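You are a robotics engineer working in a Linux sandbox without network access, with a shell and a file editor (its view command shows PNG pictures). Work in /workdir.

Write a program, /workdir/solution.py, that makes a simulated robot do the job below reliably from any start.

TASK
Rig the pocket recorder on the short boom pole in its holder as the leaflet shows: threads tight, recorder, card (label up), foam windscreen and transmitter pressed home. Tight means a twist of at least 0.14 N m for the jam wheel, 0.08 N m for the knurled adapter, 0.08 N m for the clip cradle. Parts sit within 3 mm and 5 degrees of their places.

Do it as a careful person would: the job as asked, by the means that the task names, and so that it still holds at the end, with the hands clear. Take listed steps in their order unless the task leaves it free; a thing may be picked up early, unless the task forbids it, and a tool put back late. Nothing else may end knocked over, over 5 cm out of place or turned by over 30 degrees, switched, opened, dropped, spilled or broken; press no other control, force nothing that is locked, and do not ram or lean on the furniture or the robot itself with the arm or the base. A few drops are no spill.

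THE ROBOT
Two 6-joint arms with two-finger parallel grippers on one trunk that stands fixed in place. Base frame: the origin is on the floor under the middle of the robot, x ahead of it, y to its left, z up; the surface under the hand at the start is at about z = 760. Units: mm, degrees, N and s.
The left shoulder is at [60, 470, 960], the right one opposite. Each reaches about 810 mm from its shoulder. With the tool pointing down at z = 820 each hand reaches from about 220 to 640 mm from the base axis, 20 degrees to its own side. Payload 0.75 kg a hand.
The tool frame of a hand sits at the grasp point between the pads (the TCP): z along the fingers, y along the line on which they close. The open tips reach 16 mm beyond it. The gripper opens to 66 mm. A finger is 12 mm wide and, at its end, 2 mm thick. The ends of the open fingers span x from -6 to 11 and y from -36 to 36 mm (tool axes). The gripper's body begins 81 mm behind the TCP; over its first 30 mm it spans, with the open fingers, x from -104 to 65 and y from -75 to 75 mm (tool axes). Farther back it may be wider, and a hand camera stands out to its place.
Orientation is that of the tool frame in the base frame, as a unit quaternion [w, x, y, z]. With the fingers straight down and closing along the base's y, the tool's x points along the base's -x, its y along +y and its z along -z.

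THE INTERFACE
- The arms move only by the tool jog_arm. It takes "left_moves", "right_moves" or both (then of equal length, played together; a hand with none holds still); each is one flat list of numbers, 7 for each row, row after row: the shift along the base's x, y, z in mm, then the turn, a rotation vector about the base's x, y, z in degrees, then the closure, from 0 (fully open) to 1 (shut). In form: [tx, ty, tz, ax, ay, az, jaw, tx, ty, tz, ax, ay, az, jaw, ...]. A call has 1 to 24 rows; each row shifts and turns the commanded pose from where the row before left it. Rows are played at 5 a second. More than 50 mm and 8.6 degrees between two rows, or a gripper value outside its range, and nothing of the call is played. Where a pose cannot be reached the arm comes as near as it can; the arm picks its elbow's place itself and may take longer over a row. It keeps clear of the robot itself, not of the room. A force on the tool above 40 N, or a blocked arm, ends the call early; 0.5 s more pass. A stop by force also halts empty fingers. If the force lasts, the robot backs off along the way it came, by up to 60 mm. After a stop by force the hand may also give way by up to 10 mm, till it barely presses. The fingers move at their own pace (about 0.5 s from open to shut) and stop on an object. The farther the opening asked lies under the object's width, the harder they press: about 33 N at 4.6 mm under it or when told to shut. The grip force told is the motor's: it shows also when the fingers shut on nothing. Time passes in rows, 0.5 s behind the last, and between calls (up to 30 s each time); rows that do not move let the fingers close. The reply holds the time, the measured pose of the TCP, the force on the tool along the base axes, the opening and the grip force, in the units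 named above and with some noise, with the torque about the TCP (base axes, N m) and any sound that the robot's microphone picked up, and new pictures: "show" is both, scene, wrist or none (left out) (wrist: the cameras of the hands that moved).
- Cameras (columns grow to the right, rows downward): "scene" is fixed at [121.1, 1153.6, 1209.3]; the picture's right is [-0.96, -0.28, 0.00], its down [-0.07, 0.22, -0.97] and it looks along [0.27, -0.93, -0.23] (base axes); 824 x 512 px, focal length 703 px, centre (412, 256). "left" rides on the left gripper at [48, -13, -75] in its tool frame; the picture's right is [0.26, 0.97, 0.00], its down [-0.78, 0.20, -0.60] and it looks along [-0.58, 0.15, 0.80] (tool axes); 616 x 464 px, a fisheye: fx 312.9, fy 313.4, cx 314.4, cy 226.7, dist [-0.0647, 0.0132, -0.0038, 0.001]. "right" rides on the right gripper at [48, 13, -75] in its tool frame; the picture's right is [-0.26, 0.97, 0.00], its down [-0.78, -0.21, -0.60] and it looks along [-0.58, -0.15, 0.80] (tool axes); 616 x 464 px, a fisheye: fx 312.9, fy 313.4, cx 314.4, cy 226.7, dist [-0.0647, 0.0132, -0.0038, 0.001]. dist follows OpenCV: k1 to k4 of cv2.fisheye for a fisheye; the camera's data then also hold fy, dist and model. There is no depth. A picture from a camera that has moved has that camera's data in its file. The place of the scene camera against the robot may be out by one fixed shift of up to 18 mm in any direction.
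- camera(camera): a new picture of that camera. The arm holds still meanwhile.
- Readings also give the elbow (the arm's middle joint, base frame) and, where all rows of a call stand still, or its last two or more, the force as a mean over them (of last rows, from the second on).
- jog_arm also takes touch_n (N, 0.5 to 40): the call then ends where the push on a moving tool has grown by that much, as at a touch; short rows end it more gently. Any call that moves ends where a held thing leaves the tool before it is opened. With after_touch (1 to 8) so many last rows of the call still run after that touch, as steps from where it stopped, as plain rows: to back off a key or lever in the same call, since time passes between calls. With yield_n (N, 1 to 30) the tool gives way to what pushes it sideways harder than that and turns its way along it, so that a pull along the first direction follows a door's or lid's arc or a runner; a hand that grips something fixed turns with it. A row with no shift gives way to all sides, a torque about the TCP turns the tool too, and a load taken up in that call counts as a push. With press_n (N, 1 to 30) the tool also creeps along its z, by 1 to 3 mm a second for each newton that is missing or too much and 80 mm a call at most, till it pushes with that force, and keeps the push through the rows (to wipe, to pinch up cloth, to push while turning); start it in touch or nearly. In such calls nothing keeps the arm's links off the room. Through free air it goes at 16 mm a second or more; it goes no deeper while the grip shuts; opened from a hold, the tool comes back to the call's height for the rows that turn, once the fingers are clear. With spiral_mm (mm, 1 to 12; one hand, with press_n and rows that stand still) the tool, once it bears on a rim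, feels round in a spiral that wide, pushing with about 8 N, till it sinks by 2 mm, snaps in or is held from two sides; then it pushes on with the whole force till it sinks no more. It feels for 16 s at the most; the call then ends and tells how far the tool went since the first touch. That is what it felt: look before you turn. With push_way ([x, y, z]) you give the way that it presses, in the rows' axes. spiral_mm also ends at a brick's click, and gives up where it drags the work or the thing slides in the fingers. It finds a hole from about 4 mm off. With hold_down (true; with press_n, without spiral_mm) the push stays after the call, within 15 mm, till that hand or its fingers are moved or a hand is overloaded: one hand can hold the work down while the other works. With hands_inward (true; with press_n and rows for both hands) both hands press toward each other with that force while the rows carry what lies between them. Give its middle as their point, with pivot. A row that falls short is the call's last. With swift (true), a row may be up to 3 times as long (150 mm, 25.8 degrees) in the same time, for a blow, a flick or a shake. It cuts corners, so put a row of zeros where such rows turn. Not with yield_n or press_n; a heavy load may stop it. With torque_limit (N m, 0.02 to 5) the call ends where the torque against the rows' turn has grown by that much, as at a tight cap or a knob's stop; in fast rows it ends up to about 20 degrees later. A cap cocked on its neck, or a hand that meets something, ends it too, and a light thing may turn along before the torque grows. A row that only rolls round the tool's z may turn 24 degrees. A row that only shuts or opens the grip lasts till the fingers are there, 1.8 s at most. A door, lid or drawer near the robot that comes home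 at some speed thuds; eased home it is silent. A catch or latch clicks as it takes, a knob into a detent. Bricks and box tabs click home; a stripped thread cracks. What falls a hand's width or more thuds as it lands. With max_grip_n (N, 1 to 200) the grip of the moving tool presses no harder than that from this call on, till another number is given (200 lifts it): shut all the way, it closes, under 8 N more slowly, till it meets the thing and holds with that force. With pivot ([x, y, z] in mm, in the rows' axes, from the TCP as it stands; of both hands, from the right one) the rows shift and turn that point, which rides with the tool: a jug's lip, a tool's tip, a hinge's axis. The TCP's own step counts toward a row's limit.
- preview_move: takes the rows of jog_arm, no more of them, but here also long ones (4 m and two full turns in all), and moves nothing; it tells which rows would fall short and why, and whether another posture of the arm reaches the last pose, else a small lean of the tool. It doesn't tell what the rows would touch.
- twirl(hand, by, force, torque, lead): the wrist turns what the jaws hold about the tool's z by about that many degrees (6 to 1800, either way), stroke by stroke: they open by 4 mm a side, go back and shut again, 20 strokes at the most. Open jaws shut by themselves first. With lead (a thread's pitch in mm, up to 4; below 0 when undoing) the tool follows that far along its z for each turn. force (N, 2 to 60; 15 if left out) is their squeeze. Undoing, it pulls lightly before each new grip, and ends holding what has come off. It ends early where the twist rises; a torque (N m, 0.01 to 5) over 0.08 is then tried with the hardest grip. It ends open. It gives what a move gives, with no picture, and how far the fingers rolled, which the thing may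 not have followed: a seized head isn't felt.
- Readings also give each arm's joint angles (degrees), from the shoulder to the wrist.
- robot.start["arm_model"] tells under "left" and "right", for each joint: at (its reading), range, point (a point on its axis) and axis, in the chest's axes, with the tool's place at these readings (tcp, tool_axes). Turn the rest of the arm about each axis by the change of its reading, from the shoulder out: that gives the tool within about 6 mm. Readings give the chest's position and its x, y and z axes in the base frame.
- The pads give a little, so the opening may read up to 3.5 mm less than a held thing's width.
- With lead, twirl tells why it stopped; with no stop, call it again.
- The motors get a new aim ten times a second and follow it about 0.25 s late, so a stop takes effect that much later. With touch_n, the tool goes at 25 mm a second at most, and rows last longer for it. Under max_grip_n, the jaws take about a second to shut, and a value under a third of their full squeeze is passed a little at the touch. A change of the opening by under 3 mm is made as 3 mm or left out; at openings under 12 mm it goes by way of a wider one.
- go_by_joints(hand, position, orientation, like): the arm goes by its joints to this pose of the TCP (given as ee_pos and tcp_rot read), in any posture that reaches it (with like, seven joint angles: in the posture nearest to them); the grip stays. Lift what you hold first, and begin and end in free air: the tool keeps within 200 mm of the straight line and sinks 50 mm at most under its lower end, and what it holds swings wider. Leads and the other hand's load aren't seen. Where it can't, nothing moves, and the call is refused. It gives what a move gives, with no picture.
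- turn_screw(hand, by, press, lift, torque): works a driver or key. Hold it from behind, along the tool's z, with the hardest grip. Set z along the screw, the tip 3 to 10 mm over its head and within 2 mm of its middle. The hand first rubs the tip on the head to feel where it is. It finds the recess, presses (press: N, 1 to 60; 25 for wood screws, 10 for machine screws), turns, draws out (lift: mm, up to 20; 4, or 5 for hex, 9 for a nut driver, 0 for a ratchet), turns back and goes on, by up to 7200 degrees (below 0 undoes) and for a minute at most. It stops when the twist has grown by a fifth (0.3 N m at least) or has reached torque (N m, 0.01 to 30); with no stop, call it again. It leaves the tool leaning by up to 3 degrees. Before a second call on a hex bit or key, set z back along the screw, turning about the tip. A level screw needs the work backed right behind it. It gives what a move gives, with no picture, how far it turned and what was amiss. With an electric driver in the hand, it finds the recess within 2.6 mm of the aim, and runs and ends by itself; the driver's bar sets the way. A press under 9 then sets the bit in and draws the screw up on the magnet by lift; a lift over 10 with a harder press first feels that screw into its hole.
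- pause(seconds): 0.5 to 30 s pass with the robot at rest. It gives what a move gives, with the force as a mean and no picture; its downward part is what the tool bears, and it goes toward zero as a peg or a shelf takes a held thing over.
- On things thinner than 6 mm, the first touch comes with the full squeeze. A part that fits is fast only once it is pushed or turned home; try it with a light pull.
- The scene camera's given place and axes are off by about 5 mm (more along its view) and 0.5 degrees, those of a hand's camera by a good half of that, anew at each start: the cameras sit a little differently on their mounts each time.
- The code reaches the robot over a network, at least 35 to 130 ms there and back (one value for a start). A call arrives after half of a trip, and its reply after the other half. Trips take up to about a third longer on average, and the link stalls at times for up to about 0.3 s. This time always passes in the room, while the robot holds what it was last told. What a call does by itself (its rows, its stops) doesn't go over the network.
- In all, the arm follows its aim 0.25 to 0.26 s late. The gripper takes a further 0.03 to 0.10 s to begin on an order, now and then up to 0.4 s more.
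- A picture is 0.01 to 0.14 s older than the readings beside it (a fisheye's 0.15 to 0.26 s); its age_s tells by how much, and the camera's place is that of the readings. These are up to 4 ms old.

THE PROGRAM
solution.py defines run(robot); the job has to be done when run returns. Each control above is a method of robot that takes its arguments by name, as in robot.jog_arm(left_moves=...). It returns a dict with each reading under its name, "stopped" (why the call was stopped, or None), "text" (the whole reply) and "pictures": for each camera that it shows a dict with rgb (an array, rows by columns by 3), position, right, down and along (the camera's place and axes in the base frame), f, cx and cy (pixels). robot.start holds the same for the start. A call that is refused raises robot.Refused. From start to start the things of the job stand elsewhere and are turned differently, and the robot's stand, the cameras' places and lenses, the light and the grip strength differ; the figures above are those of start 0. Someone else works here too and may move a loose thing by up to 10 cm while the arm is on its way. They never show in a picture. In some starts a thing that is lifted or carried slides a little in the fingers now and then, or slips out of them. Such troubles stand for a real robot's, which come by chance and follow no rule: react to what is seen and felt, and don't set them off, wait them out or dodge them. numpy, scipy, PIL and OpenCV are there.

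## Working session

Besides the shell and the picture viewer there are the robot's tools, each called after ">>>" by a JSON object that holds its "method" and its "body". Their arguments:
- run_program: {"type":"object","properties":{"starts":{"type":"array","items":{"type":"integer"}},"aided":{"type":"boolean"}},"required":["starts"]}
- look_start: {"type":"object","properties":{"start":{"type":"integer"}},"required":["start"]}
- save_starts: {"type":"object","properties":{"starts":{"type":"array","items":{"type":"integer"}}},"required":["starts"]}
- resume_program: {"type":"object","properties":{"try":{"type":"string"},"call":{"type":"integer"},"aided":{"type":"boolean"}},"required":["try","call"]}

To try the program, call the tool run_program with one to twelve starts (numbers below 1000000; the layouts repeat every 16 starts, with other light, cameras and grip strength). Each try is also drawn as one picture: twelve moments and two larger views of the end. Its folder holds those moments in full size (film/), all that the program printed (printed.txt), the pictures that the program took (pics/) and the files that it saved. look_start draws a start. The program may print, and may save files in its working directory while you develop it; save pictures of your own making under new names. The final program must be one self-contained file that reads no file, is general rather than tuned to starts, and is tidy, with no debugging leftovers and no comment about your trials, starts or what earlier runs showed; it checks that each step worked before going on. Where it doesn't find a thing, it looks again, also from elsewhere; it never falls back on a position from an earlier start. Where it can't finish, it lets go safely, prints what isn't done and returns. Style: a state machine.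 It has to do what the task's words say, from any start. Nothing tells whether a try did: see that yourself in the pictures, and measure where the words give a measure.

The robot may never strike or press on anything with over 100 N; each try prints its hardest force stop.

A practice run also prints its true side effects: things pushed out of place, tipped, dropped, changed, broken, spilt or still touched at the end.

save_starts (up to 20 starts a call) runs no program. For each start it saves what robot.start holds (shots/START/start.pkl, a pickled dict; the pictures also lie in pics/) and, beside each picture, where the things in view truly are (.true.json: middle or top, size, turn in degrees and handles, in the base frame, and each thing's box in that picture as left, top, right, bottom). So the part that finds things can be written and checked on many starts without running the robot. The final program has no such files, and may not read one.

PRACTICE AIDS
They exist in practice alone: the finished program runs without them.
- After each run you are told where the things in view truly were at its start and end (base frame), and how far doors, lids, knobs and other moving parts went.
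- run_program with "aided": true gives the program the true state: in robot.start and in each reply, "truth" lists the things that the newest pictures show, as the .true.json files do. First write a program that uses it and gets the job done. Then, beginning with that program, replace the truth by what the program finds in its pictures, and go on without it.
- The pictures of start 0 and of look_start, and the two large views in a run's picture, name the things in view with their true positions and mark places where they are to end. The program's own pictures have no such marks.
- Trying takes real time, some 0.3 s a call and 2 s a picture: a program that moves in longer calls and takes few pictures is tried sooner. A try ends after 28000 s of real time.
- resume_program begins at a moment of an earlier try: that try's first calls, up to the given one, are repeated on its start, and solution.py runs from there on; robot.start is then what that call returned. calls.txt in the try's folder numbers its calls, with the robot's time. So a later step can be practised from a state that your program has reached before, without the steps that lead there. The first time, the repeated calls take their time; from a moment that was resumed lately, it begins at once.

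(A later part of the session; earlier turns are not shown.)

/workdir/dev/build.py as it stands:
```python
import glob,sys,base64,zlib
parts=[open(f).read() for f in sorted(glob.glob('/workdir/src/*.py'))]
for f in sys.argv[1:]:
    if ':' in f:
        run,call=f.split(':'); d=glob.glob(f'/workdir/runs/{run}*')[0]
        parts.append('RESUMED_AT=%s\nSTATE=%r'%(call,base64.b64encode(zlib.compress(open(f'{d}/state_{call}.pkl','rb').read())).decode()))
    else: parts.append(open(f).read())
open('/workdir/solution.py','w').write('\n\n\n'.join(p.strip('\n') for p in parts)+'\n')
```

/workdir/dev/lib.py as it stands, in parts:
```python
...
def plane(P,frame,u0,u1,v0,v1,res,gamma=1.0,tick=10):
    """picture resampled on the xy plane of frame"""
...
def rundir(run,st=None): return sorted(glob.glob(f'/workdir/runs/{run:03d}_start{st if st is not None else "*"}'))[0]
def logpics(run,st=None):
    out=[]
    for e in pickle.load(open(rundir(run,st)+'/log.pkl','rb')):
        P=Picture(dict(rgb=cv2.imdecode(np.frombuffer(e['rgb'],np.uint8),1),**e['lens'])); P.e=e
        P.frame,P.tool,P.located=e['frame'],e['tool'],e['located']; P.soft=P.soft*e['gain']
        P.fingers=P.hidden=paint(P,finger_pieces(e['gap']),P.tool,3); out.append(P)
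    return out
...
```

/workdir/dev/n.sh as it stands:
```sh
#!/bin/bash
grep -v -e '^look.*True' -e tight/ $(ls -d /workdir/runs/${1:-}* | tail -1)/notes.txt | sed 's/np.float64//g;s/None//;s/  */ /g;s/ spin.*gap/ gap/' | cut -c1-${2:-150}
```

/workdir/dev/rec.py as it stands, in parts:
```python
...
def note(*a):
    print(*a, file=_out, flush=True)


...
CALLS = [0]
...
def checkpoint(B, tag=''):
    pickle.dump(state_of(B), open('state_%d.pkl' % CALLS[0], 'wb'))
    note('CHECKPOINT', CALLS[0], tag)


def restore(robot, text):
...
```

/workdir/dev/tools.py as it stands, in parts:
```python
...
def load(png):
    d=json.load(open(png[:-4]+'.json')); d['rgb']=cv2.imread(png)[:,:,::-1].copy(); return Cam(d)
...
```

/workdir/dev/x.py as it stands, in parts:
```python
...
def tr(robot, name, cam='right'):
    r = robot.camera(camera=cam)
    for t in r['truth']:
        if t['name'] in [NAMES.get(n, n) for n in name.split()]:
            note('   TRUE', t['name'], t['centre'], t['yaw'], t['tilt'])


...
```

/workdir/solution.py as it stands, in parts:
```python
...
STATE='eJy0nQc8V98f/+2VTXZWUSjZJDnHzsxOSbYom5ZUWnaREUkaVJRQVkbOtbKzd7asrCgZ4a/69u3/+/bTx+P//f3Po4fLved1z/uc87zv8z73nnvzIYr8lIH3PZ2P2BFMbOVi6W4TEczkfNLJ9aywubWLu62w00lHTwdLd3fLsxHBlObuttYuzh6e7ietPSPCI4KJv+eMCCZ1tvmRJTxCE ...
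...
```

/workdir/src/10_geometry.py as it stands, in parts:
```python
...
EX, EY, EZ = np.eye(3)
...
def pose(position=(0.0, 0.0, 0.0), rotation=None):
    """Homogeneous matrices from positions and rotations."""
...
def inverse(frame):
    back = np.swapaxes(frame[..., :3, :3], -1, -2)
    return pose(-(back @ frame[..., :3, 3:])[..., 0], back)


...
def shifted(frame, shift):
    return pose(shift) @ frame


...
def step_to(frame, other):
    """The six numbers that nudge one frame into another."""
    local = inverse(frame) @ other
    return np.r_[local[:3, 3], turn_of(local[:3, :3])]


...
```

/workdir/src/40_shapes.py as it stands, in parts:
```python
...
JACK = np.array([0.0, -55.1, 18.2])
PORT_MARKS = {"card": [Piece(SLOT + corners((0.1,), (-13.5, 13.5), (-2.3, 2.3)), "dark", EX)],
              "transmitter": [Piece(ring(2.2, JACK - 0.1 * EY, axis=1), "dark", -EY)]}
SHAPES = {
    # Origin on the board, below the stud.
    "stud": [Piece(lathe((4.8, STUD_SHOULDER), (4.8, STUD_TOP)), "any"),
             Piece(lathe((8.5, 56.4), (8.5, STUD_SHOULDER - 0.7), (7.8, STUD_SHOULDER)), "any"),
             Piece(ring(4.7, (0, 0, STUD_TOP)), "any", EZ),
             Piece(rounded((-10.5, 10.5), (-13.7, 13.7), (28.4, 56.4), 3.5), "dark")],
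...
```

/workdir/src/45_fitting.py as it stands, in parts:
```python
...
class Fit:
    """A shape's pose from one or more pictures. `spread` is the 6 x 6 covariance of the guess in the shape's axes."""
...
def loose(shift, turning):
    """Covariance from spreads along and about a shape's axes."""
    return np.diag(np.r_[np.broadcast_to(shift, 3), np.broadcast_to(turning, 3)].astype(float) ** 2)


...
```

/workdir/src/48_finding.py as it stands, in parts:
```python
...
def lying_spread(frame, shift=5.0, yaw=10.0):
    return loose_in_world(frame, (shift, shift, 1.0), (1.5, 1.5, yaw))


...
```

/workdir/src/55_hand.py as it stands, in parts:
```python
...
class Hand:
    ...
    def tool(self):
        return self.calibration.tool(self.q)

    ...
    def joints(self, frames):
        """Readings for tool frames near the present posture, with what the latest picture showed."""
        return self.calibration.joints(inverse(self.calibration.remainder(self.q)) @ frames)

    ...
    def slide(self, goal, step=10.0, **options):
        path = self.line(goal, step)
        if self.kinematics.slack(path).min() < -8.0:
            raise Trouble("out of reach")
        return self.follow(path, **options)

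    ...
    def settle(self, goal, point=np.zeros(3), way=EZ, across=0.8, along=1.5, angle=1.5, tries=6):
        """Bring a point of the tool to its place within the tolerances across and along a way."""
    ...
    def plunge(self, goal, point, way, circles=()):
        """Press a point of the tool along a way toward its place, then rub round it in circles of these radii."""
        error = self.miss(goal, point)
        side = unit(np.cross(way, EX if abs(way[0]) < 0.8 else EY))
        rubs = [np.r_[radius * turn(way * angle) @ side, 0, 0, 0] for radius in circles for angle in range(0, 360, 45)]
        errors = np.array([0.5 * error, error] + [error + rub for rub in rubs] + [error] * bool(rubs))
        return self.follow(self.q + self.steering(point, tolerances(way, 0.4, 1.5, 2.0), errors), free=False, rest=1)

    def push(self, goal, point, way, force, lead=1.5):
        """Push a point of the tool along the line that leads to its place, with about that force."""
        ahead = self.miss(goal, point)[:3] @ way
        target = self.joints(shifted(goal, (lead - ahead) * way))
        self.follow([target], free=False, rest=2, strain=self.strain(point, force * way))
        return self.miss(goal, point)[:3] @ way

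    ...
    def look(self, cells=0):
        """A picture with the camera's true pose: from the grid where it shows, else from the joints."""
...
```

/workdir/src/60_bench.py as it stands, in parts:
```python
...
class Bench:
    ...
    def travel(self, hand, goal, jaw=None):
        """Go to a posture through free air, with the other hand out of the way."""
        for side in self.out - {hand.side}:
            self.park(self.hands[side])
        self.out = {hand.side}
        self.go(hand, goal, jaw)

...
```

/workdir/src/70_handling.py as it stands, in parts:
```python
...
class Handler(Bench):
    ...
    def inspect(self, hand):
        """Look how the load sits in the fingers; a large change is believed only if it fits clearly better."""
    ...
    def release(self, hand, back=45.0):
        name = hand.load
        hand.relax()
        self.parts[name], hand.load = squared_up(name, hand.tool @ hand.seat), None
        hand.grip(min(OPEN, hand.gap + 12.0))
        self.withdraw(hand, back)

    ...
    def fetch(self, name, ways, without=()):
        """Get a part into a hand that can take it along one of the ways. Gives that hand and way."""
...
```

View /tmp/a.png

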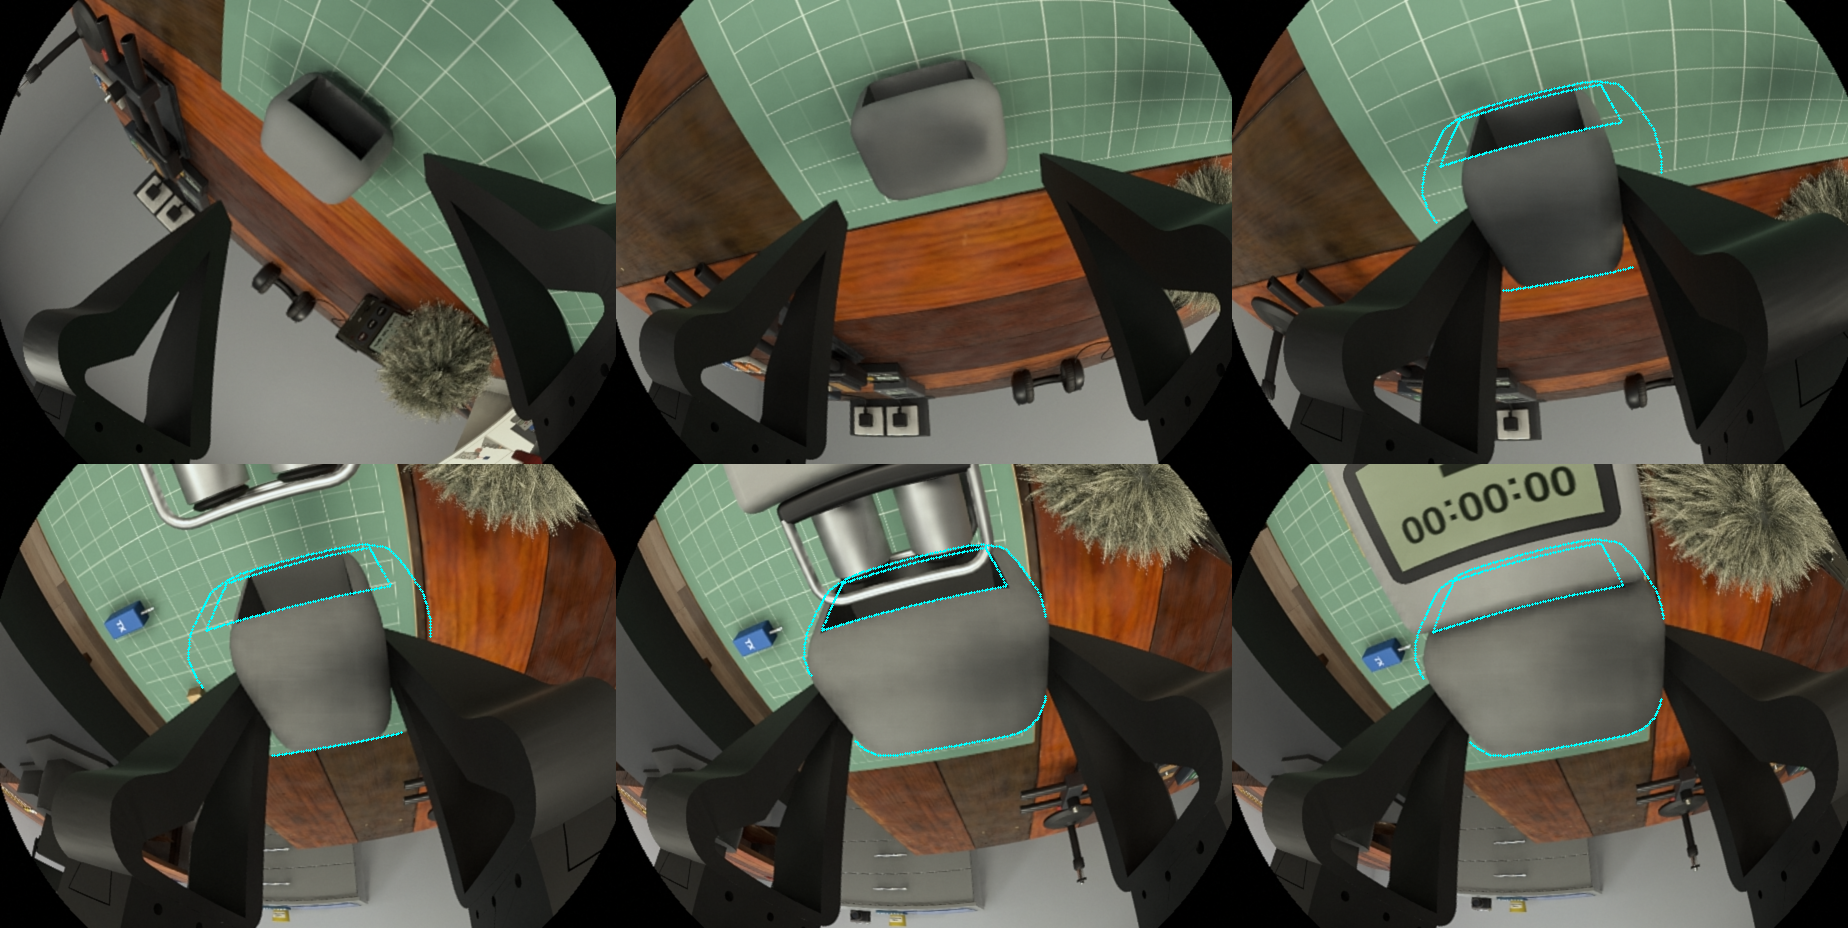

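```bash
cd /workdir/dev; cat > e17.py <<'EOF'
def sight(B,h):
    p=B.inspect(h); rec=p.tool@inverse(h.tool)@B.parts['recorder']
    f=Fit([p],PORT_MARKS[h.load],rec,loose(1.0,0.05),(7,5,3,2,2),[(SHAPES[h.load],p.tool@h.seat)])
    note('sight',step_to(rec,f.frame),round(f.quality,2),round(f.seen,2))
    if f.quality>.3: B.parts['recorder']=h.tool@inverse(p.tool)@f.frame
def rel(B,h,port,tag):
    note(tag,CALLS[0],step_to(B.parts['recorder']@port,h.part),'F',h.force,h.gap)
def experiment(robot):
    B=restore(robot,STATE); B.__class__=Rigger; h=B.hands['right']
    port=pose(JACK,np.column_stack([EX,EZ,-EY]))
    goal=B.parts['recorder']@port
    h,way=B.fetch('transmitter',np.array([[goal@pose((0,0,z)) for z in (20,-13.8)]]),('recorder',)); tr(robot,'transmitter',h.side)
    note(h.seat,h.gap,h.pinch)
    at=lambda z: B.parts['recorder']@port@pose((0,0,z))@inverse(h.seat)
    B.travel(h,h.calibration.joints(at(22))); B.inspect(h)
    way=-goal[:3,2]
    h.slide(at(12),4); sight(B,h); rel(B,h,port,'far')
    ok=h.settle(at(4),h.seat[:3,3],way,across=.4); sight(B,h); rel(B,h,port,f'near {ok}'); tr(robot,'transmitter recorder',h.side)
    ok=h.settle(at(3),h.seat[:3,3],way,across=.4); rel(B,h,port,f'near {ok}')
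    checkpoint(B,'tx before')
    h.plunge(at(-3),h.seat[:3,3],way); rel(B,h,port,'plunged')
    for k,f in enumerate((1,1,1,1,2,2,3,3,4,4,5,6,7,8,10,12,14)):
        left=h.push(at(-13.8),h.seat[:3,3],way,f,lead=3); rel(B,h,port,f'push{f}')
        snap='snap' in h.text or 'click' in h.text
        if k%3==2 or snap: B.inspect(h); tr(robot,'transmitter',h.side)
        if snap: break
    h.plunge(shifted(h.tool,-5*way),h.seat[:3,3],-way); rel(B,h,port,'pull')
    B.inspect(h); tr(robot,'transmitter recorder pole',h.side)
    B.release(h); tr(robot,'transmitter recorder pole',h.side); h.look()
    checkpoint(B,'tx in')
EOF
python build.py rec.py x.py 026:739 e17.py
```

```text
(no output)
```

>>> {"method": "resume_program", "body": {"try": "026_start10", "call": 739, "aided": true}}

```text
start 10: the program ran to its end; ended at 1188 s after 78 calls; force stops 0; side effects: none; picture: runs/027_start10/film.png
truly, at the start (base frame, mm): jam wheel middle [312.0, -226.0, 776.0], turned -165.0 degrees; knurled adapter middle [267.0, -158.0, 780.0], turned 52.0 degrees; clip cradle middle [338.0, 187.0, 791.0], turned 3.0 degrees; pocket recorder middle [373.0, -333.0, 786.0], turned -9.0 degrees; recorder card middle [288.0, -430.0, 789.0], turned -90.0 degrees; foam windscreen middle [438.0, -450.0, 792.0], turned -90.0 degrees; plug-in transmitter middle [275.0, -310.0, 779.0], turned -90.0 degrees; short boom pole middle [438.0, 8.0, 821.0], turned -180.0 degrees; work board middle [363.0, -150.0, 773.0], turned -90.0 degrees; fur windscreen middle [565.0, -225.0, 812.0], turned 11.0 degrees; leaflet middle [625.0, 139.0, 893.0], turned -89.0 degrees; level rocker middle [639.0, -258.0, 837.0], turned to -0.0 degrees (shut 0.0, open 8.0)
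truly, at the end (base frame, mm): jam wheel middle [438.0, -149.0, 861.0], turned -165.0 degrees; knurled adapter middle [438.0, -149.0, 878.0], turned 169.0 degrees; clip cradle middle [438.0, -147.0, 902.0], turned -179.0 degrees; pocket recorder middle [439.0, -158.0, 918.0], turned -179.0 degrees; recorder card middle [422.0, -182.0, 919.0], turned 91.0 degrees; foam windscreen middle [440.0, -238.0, 918.0], turned -179.0 degrees; plug-in transmitter middle [437.0, -90.0, 922.0], turned -179.0 degrees; short boom pole middle [438.0, 8.0, 821.0], turned -180.0 degrees; work board middle [363.0, -150.0, 773.0], turned -90.0 degrees; fur windscreen middle [565.0, -225.0, 812.0], turned 11.0 degrees; level rocker middle [639.0, -258.0, 837.0], turned to -0.0 degrees (shut 0.0, open 8.0); lock wheel middle [671.0, -206.0, 800.0], turned to 0.0 degrees (shut 0.0, open 180.0); leaflet middle [625.0, 139.0, 893.0], turned -89.0 degrees; audio recorder middle [654.0, -258.0, 801.0], turned 11.0 degrees; card flap middle [666.0, -269.0, 836.0], turned to 0.9 degrees (shut 0.0, open 140.0); microphone cable middle [710.0, -152.0, 810.0]
truly, parts that move: level rocker turns from 0 (shut) to 8 (open) degrees: -0 at the start, -0 to -0 on the way, -0 at the end; card flap turns from 0 (shut) to 140 (open) degrees: 0.9 at the start, 0.9 to 0.9 on the way, 0.9 at the end; record key slides from 0 (shut) to 1 (open) mm: -0 at the start, -0 to -0 on the way, -0 at the end; lock wheel turns from 0 (shut) to 180 (open) degrees: 0 at the start, 0 to 0 on the way, 0 at the end; play key slides from 0 (shut) to 1 (open) mm: -0 at the start, -0 to -0 on the way, -0 at the end; stop key slides from 0 (shut) to 1 (open) mm: -0 at the start, -0 to -0 on the way, -0 at the end; rail clamp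 slides from -35 (shut) to 135 (open) mm: -0 at the start, -0 to -0 on the way, -0 at the end; menu key slides from 0 (shut) to 1 (open) mm: -0 at the start, -0 to -0 on the way, -0 at the end
```

```bash
cd /workdir/dev; ./n.sh "" 190
```

```text
plan transmitter right grip [ 0. -1. 0.1] [0. 0.1 1. ] direct 
refit transmitter [-0.2 -0.1 -0. -0.1 0.3 0.5] 0.91 1.0
take transmitter [-1.3 -0.8 1.9 0.3 -0.5 -0.4] [-2.5 -3.1 0.6]
inspect transmitter [ 0.1 -0.4 -0.6 -0. -0. -0.2] 0.95 0.67 [0.1 0.3 0.1 0.7 0.2 0.5] 18.9
 TRUE plug-in transmitter [280.0, -305.0, 816.0] -90.0 91
[[ 0. 0.1 1. -30.4]
 [ -1. -0. 0. -0.1]
 [ 0. -1. 0.1 7.1]
 [ 0. 0. 0. 1. ]] 18.9 29.0
inspect transmitter [-0.3 -6.1 0.3 -3.4 0.4 0.8] 0.79 0.67 [0.2 0.4 0.1 0.8 0.2 0.7] 18.9
inspect transmitter [-0. 0.1 0. -0.3 -0. -0. ] 0.74 0.67 [0.2 0.4 0.1 0.8 0.2 0.5] 18.9
sight [ 0.3 -0.1 -0.1 0. 0. 0. ] 0.61 1.0
far 762 [-0.5 -1.9 8.6 0.5 0. 0.5] F [-2.1 -1.9 -3.2] 18.9
inspect transmitter [ 0.1 -0.4 -0. -0. -0.1 -0.3] 0.71 0.67 [0.2 0.4 0.1 0.8 0.2 0.5] 18.9
sight [-0.1 -0.1 -0.1 0. -0. -0. ] 0.6 1.0
near False 770 [ 1.2 0.3 4.6 1.6 -0.3 0.5] F [-0.5 -0.7 -1.1] 18.9
 TRUE pocket recorder [439.0, -157.0, 918.0] -180.0 0
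 TRUE plug-in transmitter [437.0, -72.0, 921.0] 180.0 92
near False 777 [ 1.2 -2.4 1.4 2.4 0.1 0.5] F [-0.7 -0.7 -2.1] 18.9
CHECKPOINT 777 tx before
plunged 778 [2.5 0.2 1. 3.3 0.4 0.2] F [-4.4 -2. -3.9] 18.9
push1 779 [ 3.6 -2.4 1.2 0.2 0.4 0.5] F [ 8.2 10.8 -0.4] 18.9
push1 780 [ 3.8 -2.8 1. 0.1 0.4 0.5] F [ 7.9 11.8 -0.9] 18.9
push1 781 [ 1.8 0.2 0.8 -0.1 0.3 0.1] F [ 5. 7.6 -0.3] 18.9
inspect transmitter [ 0.2 0.2 0. 0. -0.3 -0. ] 0.69 0.67 [0.2 0.4 0.1 0.8 0.2 0.5] 18.9
 TRUE plug-in transmitter [438.0, -77.0, 922.0] -180.0 90
push1 785 [ 0.6 1.2 -0.7 0.1 0.3 -0.1] F [7.8 9.9 0.3] 18.9
push2 786 [ 0.7 1.1 -1.9 0.1 0.2 -0. ] F [ 9.1 11. 2.4] 18.9
push2 787 [ 0.7 1.3 -2.8 -0.1 0.5 -0. ] F [ 9.1 11.4 3. ] 18.9
inspect transmitter [ 0.1 -0. 0. -0.1 -0.1 -0.1] 0.65 0.67 [0.2 0.5 0.1 0.9 0.2 0.6] 18.9
 TRUE plug-in transmitter [438.0, -79.0, 922.0] -179.0 90
push3 791 [ 0.2 1.4 -6.2 0.1 0.2 0. ] F [ 8.7 11.6 2.2] 18.9
push3 792 [ 0.4 1.4 -7.2 -0.5 0.3 -0.3] F [11.2 13.3 1.3] 18.9
push4 793 [ 0.4 1.3 -7.6 -0.5 0.3 -0.4] F [ 6.3 10.6 4.1] 18.9
inspect transmitter [ 0. -0.6 -0.1 -0. 0.1 -0.1] 0.69 0.67 [0.2 0.4 0.1 0.9 0.3 0.5] 18.9
 TRUE plug-in transmitter [438.0, -84.0, 922.0] -179.0 90
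push4 797 [ 0.5 0.6 -8.2 -0.4 0.3 -0.3] F [-6.3 -0.9 -3.3] 18.9
push5 798 [ 0.5 0.7 -8.7 -0.4 0.5 -0.1] F [-0.4 6.3 -4.6] 18.9
push6 799 [ 0.9 0.6 -9.2 -0.4 0.4 -0.1] F [ 1.4 9.9 -0.8] 18.9
inspect transmitter [ 0.1 -0.4 -0.3 0. 0. -0.2] 0.68 0.67 [0.2 0.4 0.1 0.9 0.3 0.5] 18.9
 TRUE plug-in transmitter [437.0, -86.0, 922.0] -179.0 90
push7 803 [ 0.9 0.3 -9.7 -0.6 0.3 0. ] F [-1. 6.6 -1.7] 18.9
 call 804 jog_arm ['heard: snap']
push8 804 [ 1.3 0.3 -13.9 -0.1 -0. 0.7] F [-4. 4.9 -5.6] 18.9
inspect transmitter [-0.1 -0.1 0.1 -0.1 0.1 -0. ] 0.72 0.67 [0.2 0.4 0.1 0.9 0.3 0.5] 18.9
 TRUE plug-in transmitter [437.0, -90.0, 922.0] -180.0 90
pull 808 [ 0.8 0.4 -13.3 -0.4 -0. 0.7] F [-3.6 -5.2 -2.9] 18.9
inspect transmitter [ 0. -0.1 -0.1 -0.1 -0. -0.1] 0.69 0.67 [0.2 0.4 0.1 0.9 0.3 0.5] 18.9
 TRUE pocket recorder [439.0, -158.0, 918.0] -179.0 0
 TRUE plug-in transmitter [437.0, -90.0, 922.0] -180.0 90
 TRUE short boom pole [438.0, 8.0, 821.0] -180.0 0
 TRUE pocket recorder [439.0, -158.0, 918.0] -179.0 0
 TRUE plug-in transmitter [437.0, -90.0, 922.0] -179.0 90
 TRUE short boom pole [438.0, 8.0, 821.0] -180.0 0
CHECKPOINT 817 tx in
```

```bash
cd /workdir/dev
cat > t17.py <<'EOF'
from lib import *
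P=logpics(24)
print([(i,p.e['call'],p.e['gap']) for i,p in enumerate(P)])
S=pickle.load(open(rundir(23)+'/state_557.pkl','rb')); c=S['parts']['card']; print(c)
ims=[]
for i in (3,4,6):
    p=P[i]; f=Fit([p],SHAPES['card'],c,lying_spread(c,2,4)).frame
    F=f@pose((0,0,0),np.column_stack([EX,EZ,-EY]))
    ims.append(plane(p,F,-20,20,-2,38,0.1))
cv2.imwrite('/tmp/a.png',np.hstack(ims)[...,::-1])
EOF
python t17.py
```

```text
[(0, 561, 64.0), (1, 565, 64.0), (2, 569, 64.0), (3, 574, 64.0), (4, 578, 64.0), (5, 582, 64.0), (6, 585, 64.0), (7, 594, 1.0), (8, 599, 1.0), (9, 603, 1.0)]
[[  -0.01   -1.      0.02  -76.1 ]
 [   1.     -0.01   -0.   -280.19]
 [   0.      0.02    1.      2.86]
 [   0.      0.      0.      1.  ]]
```

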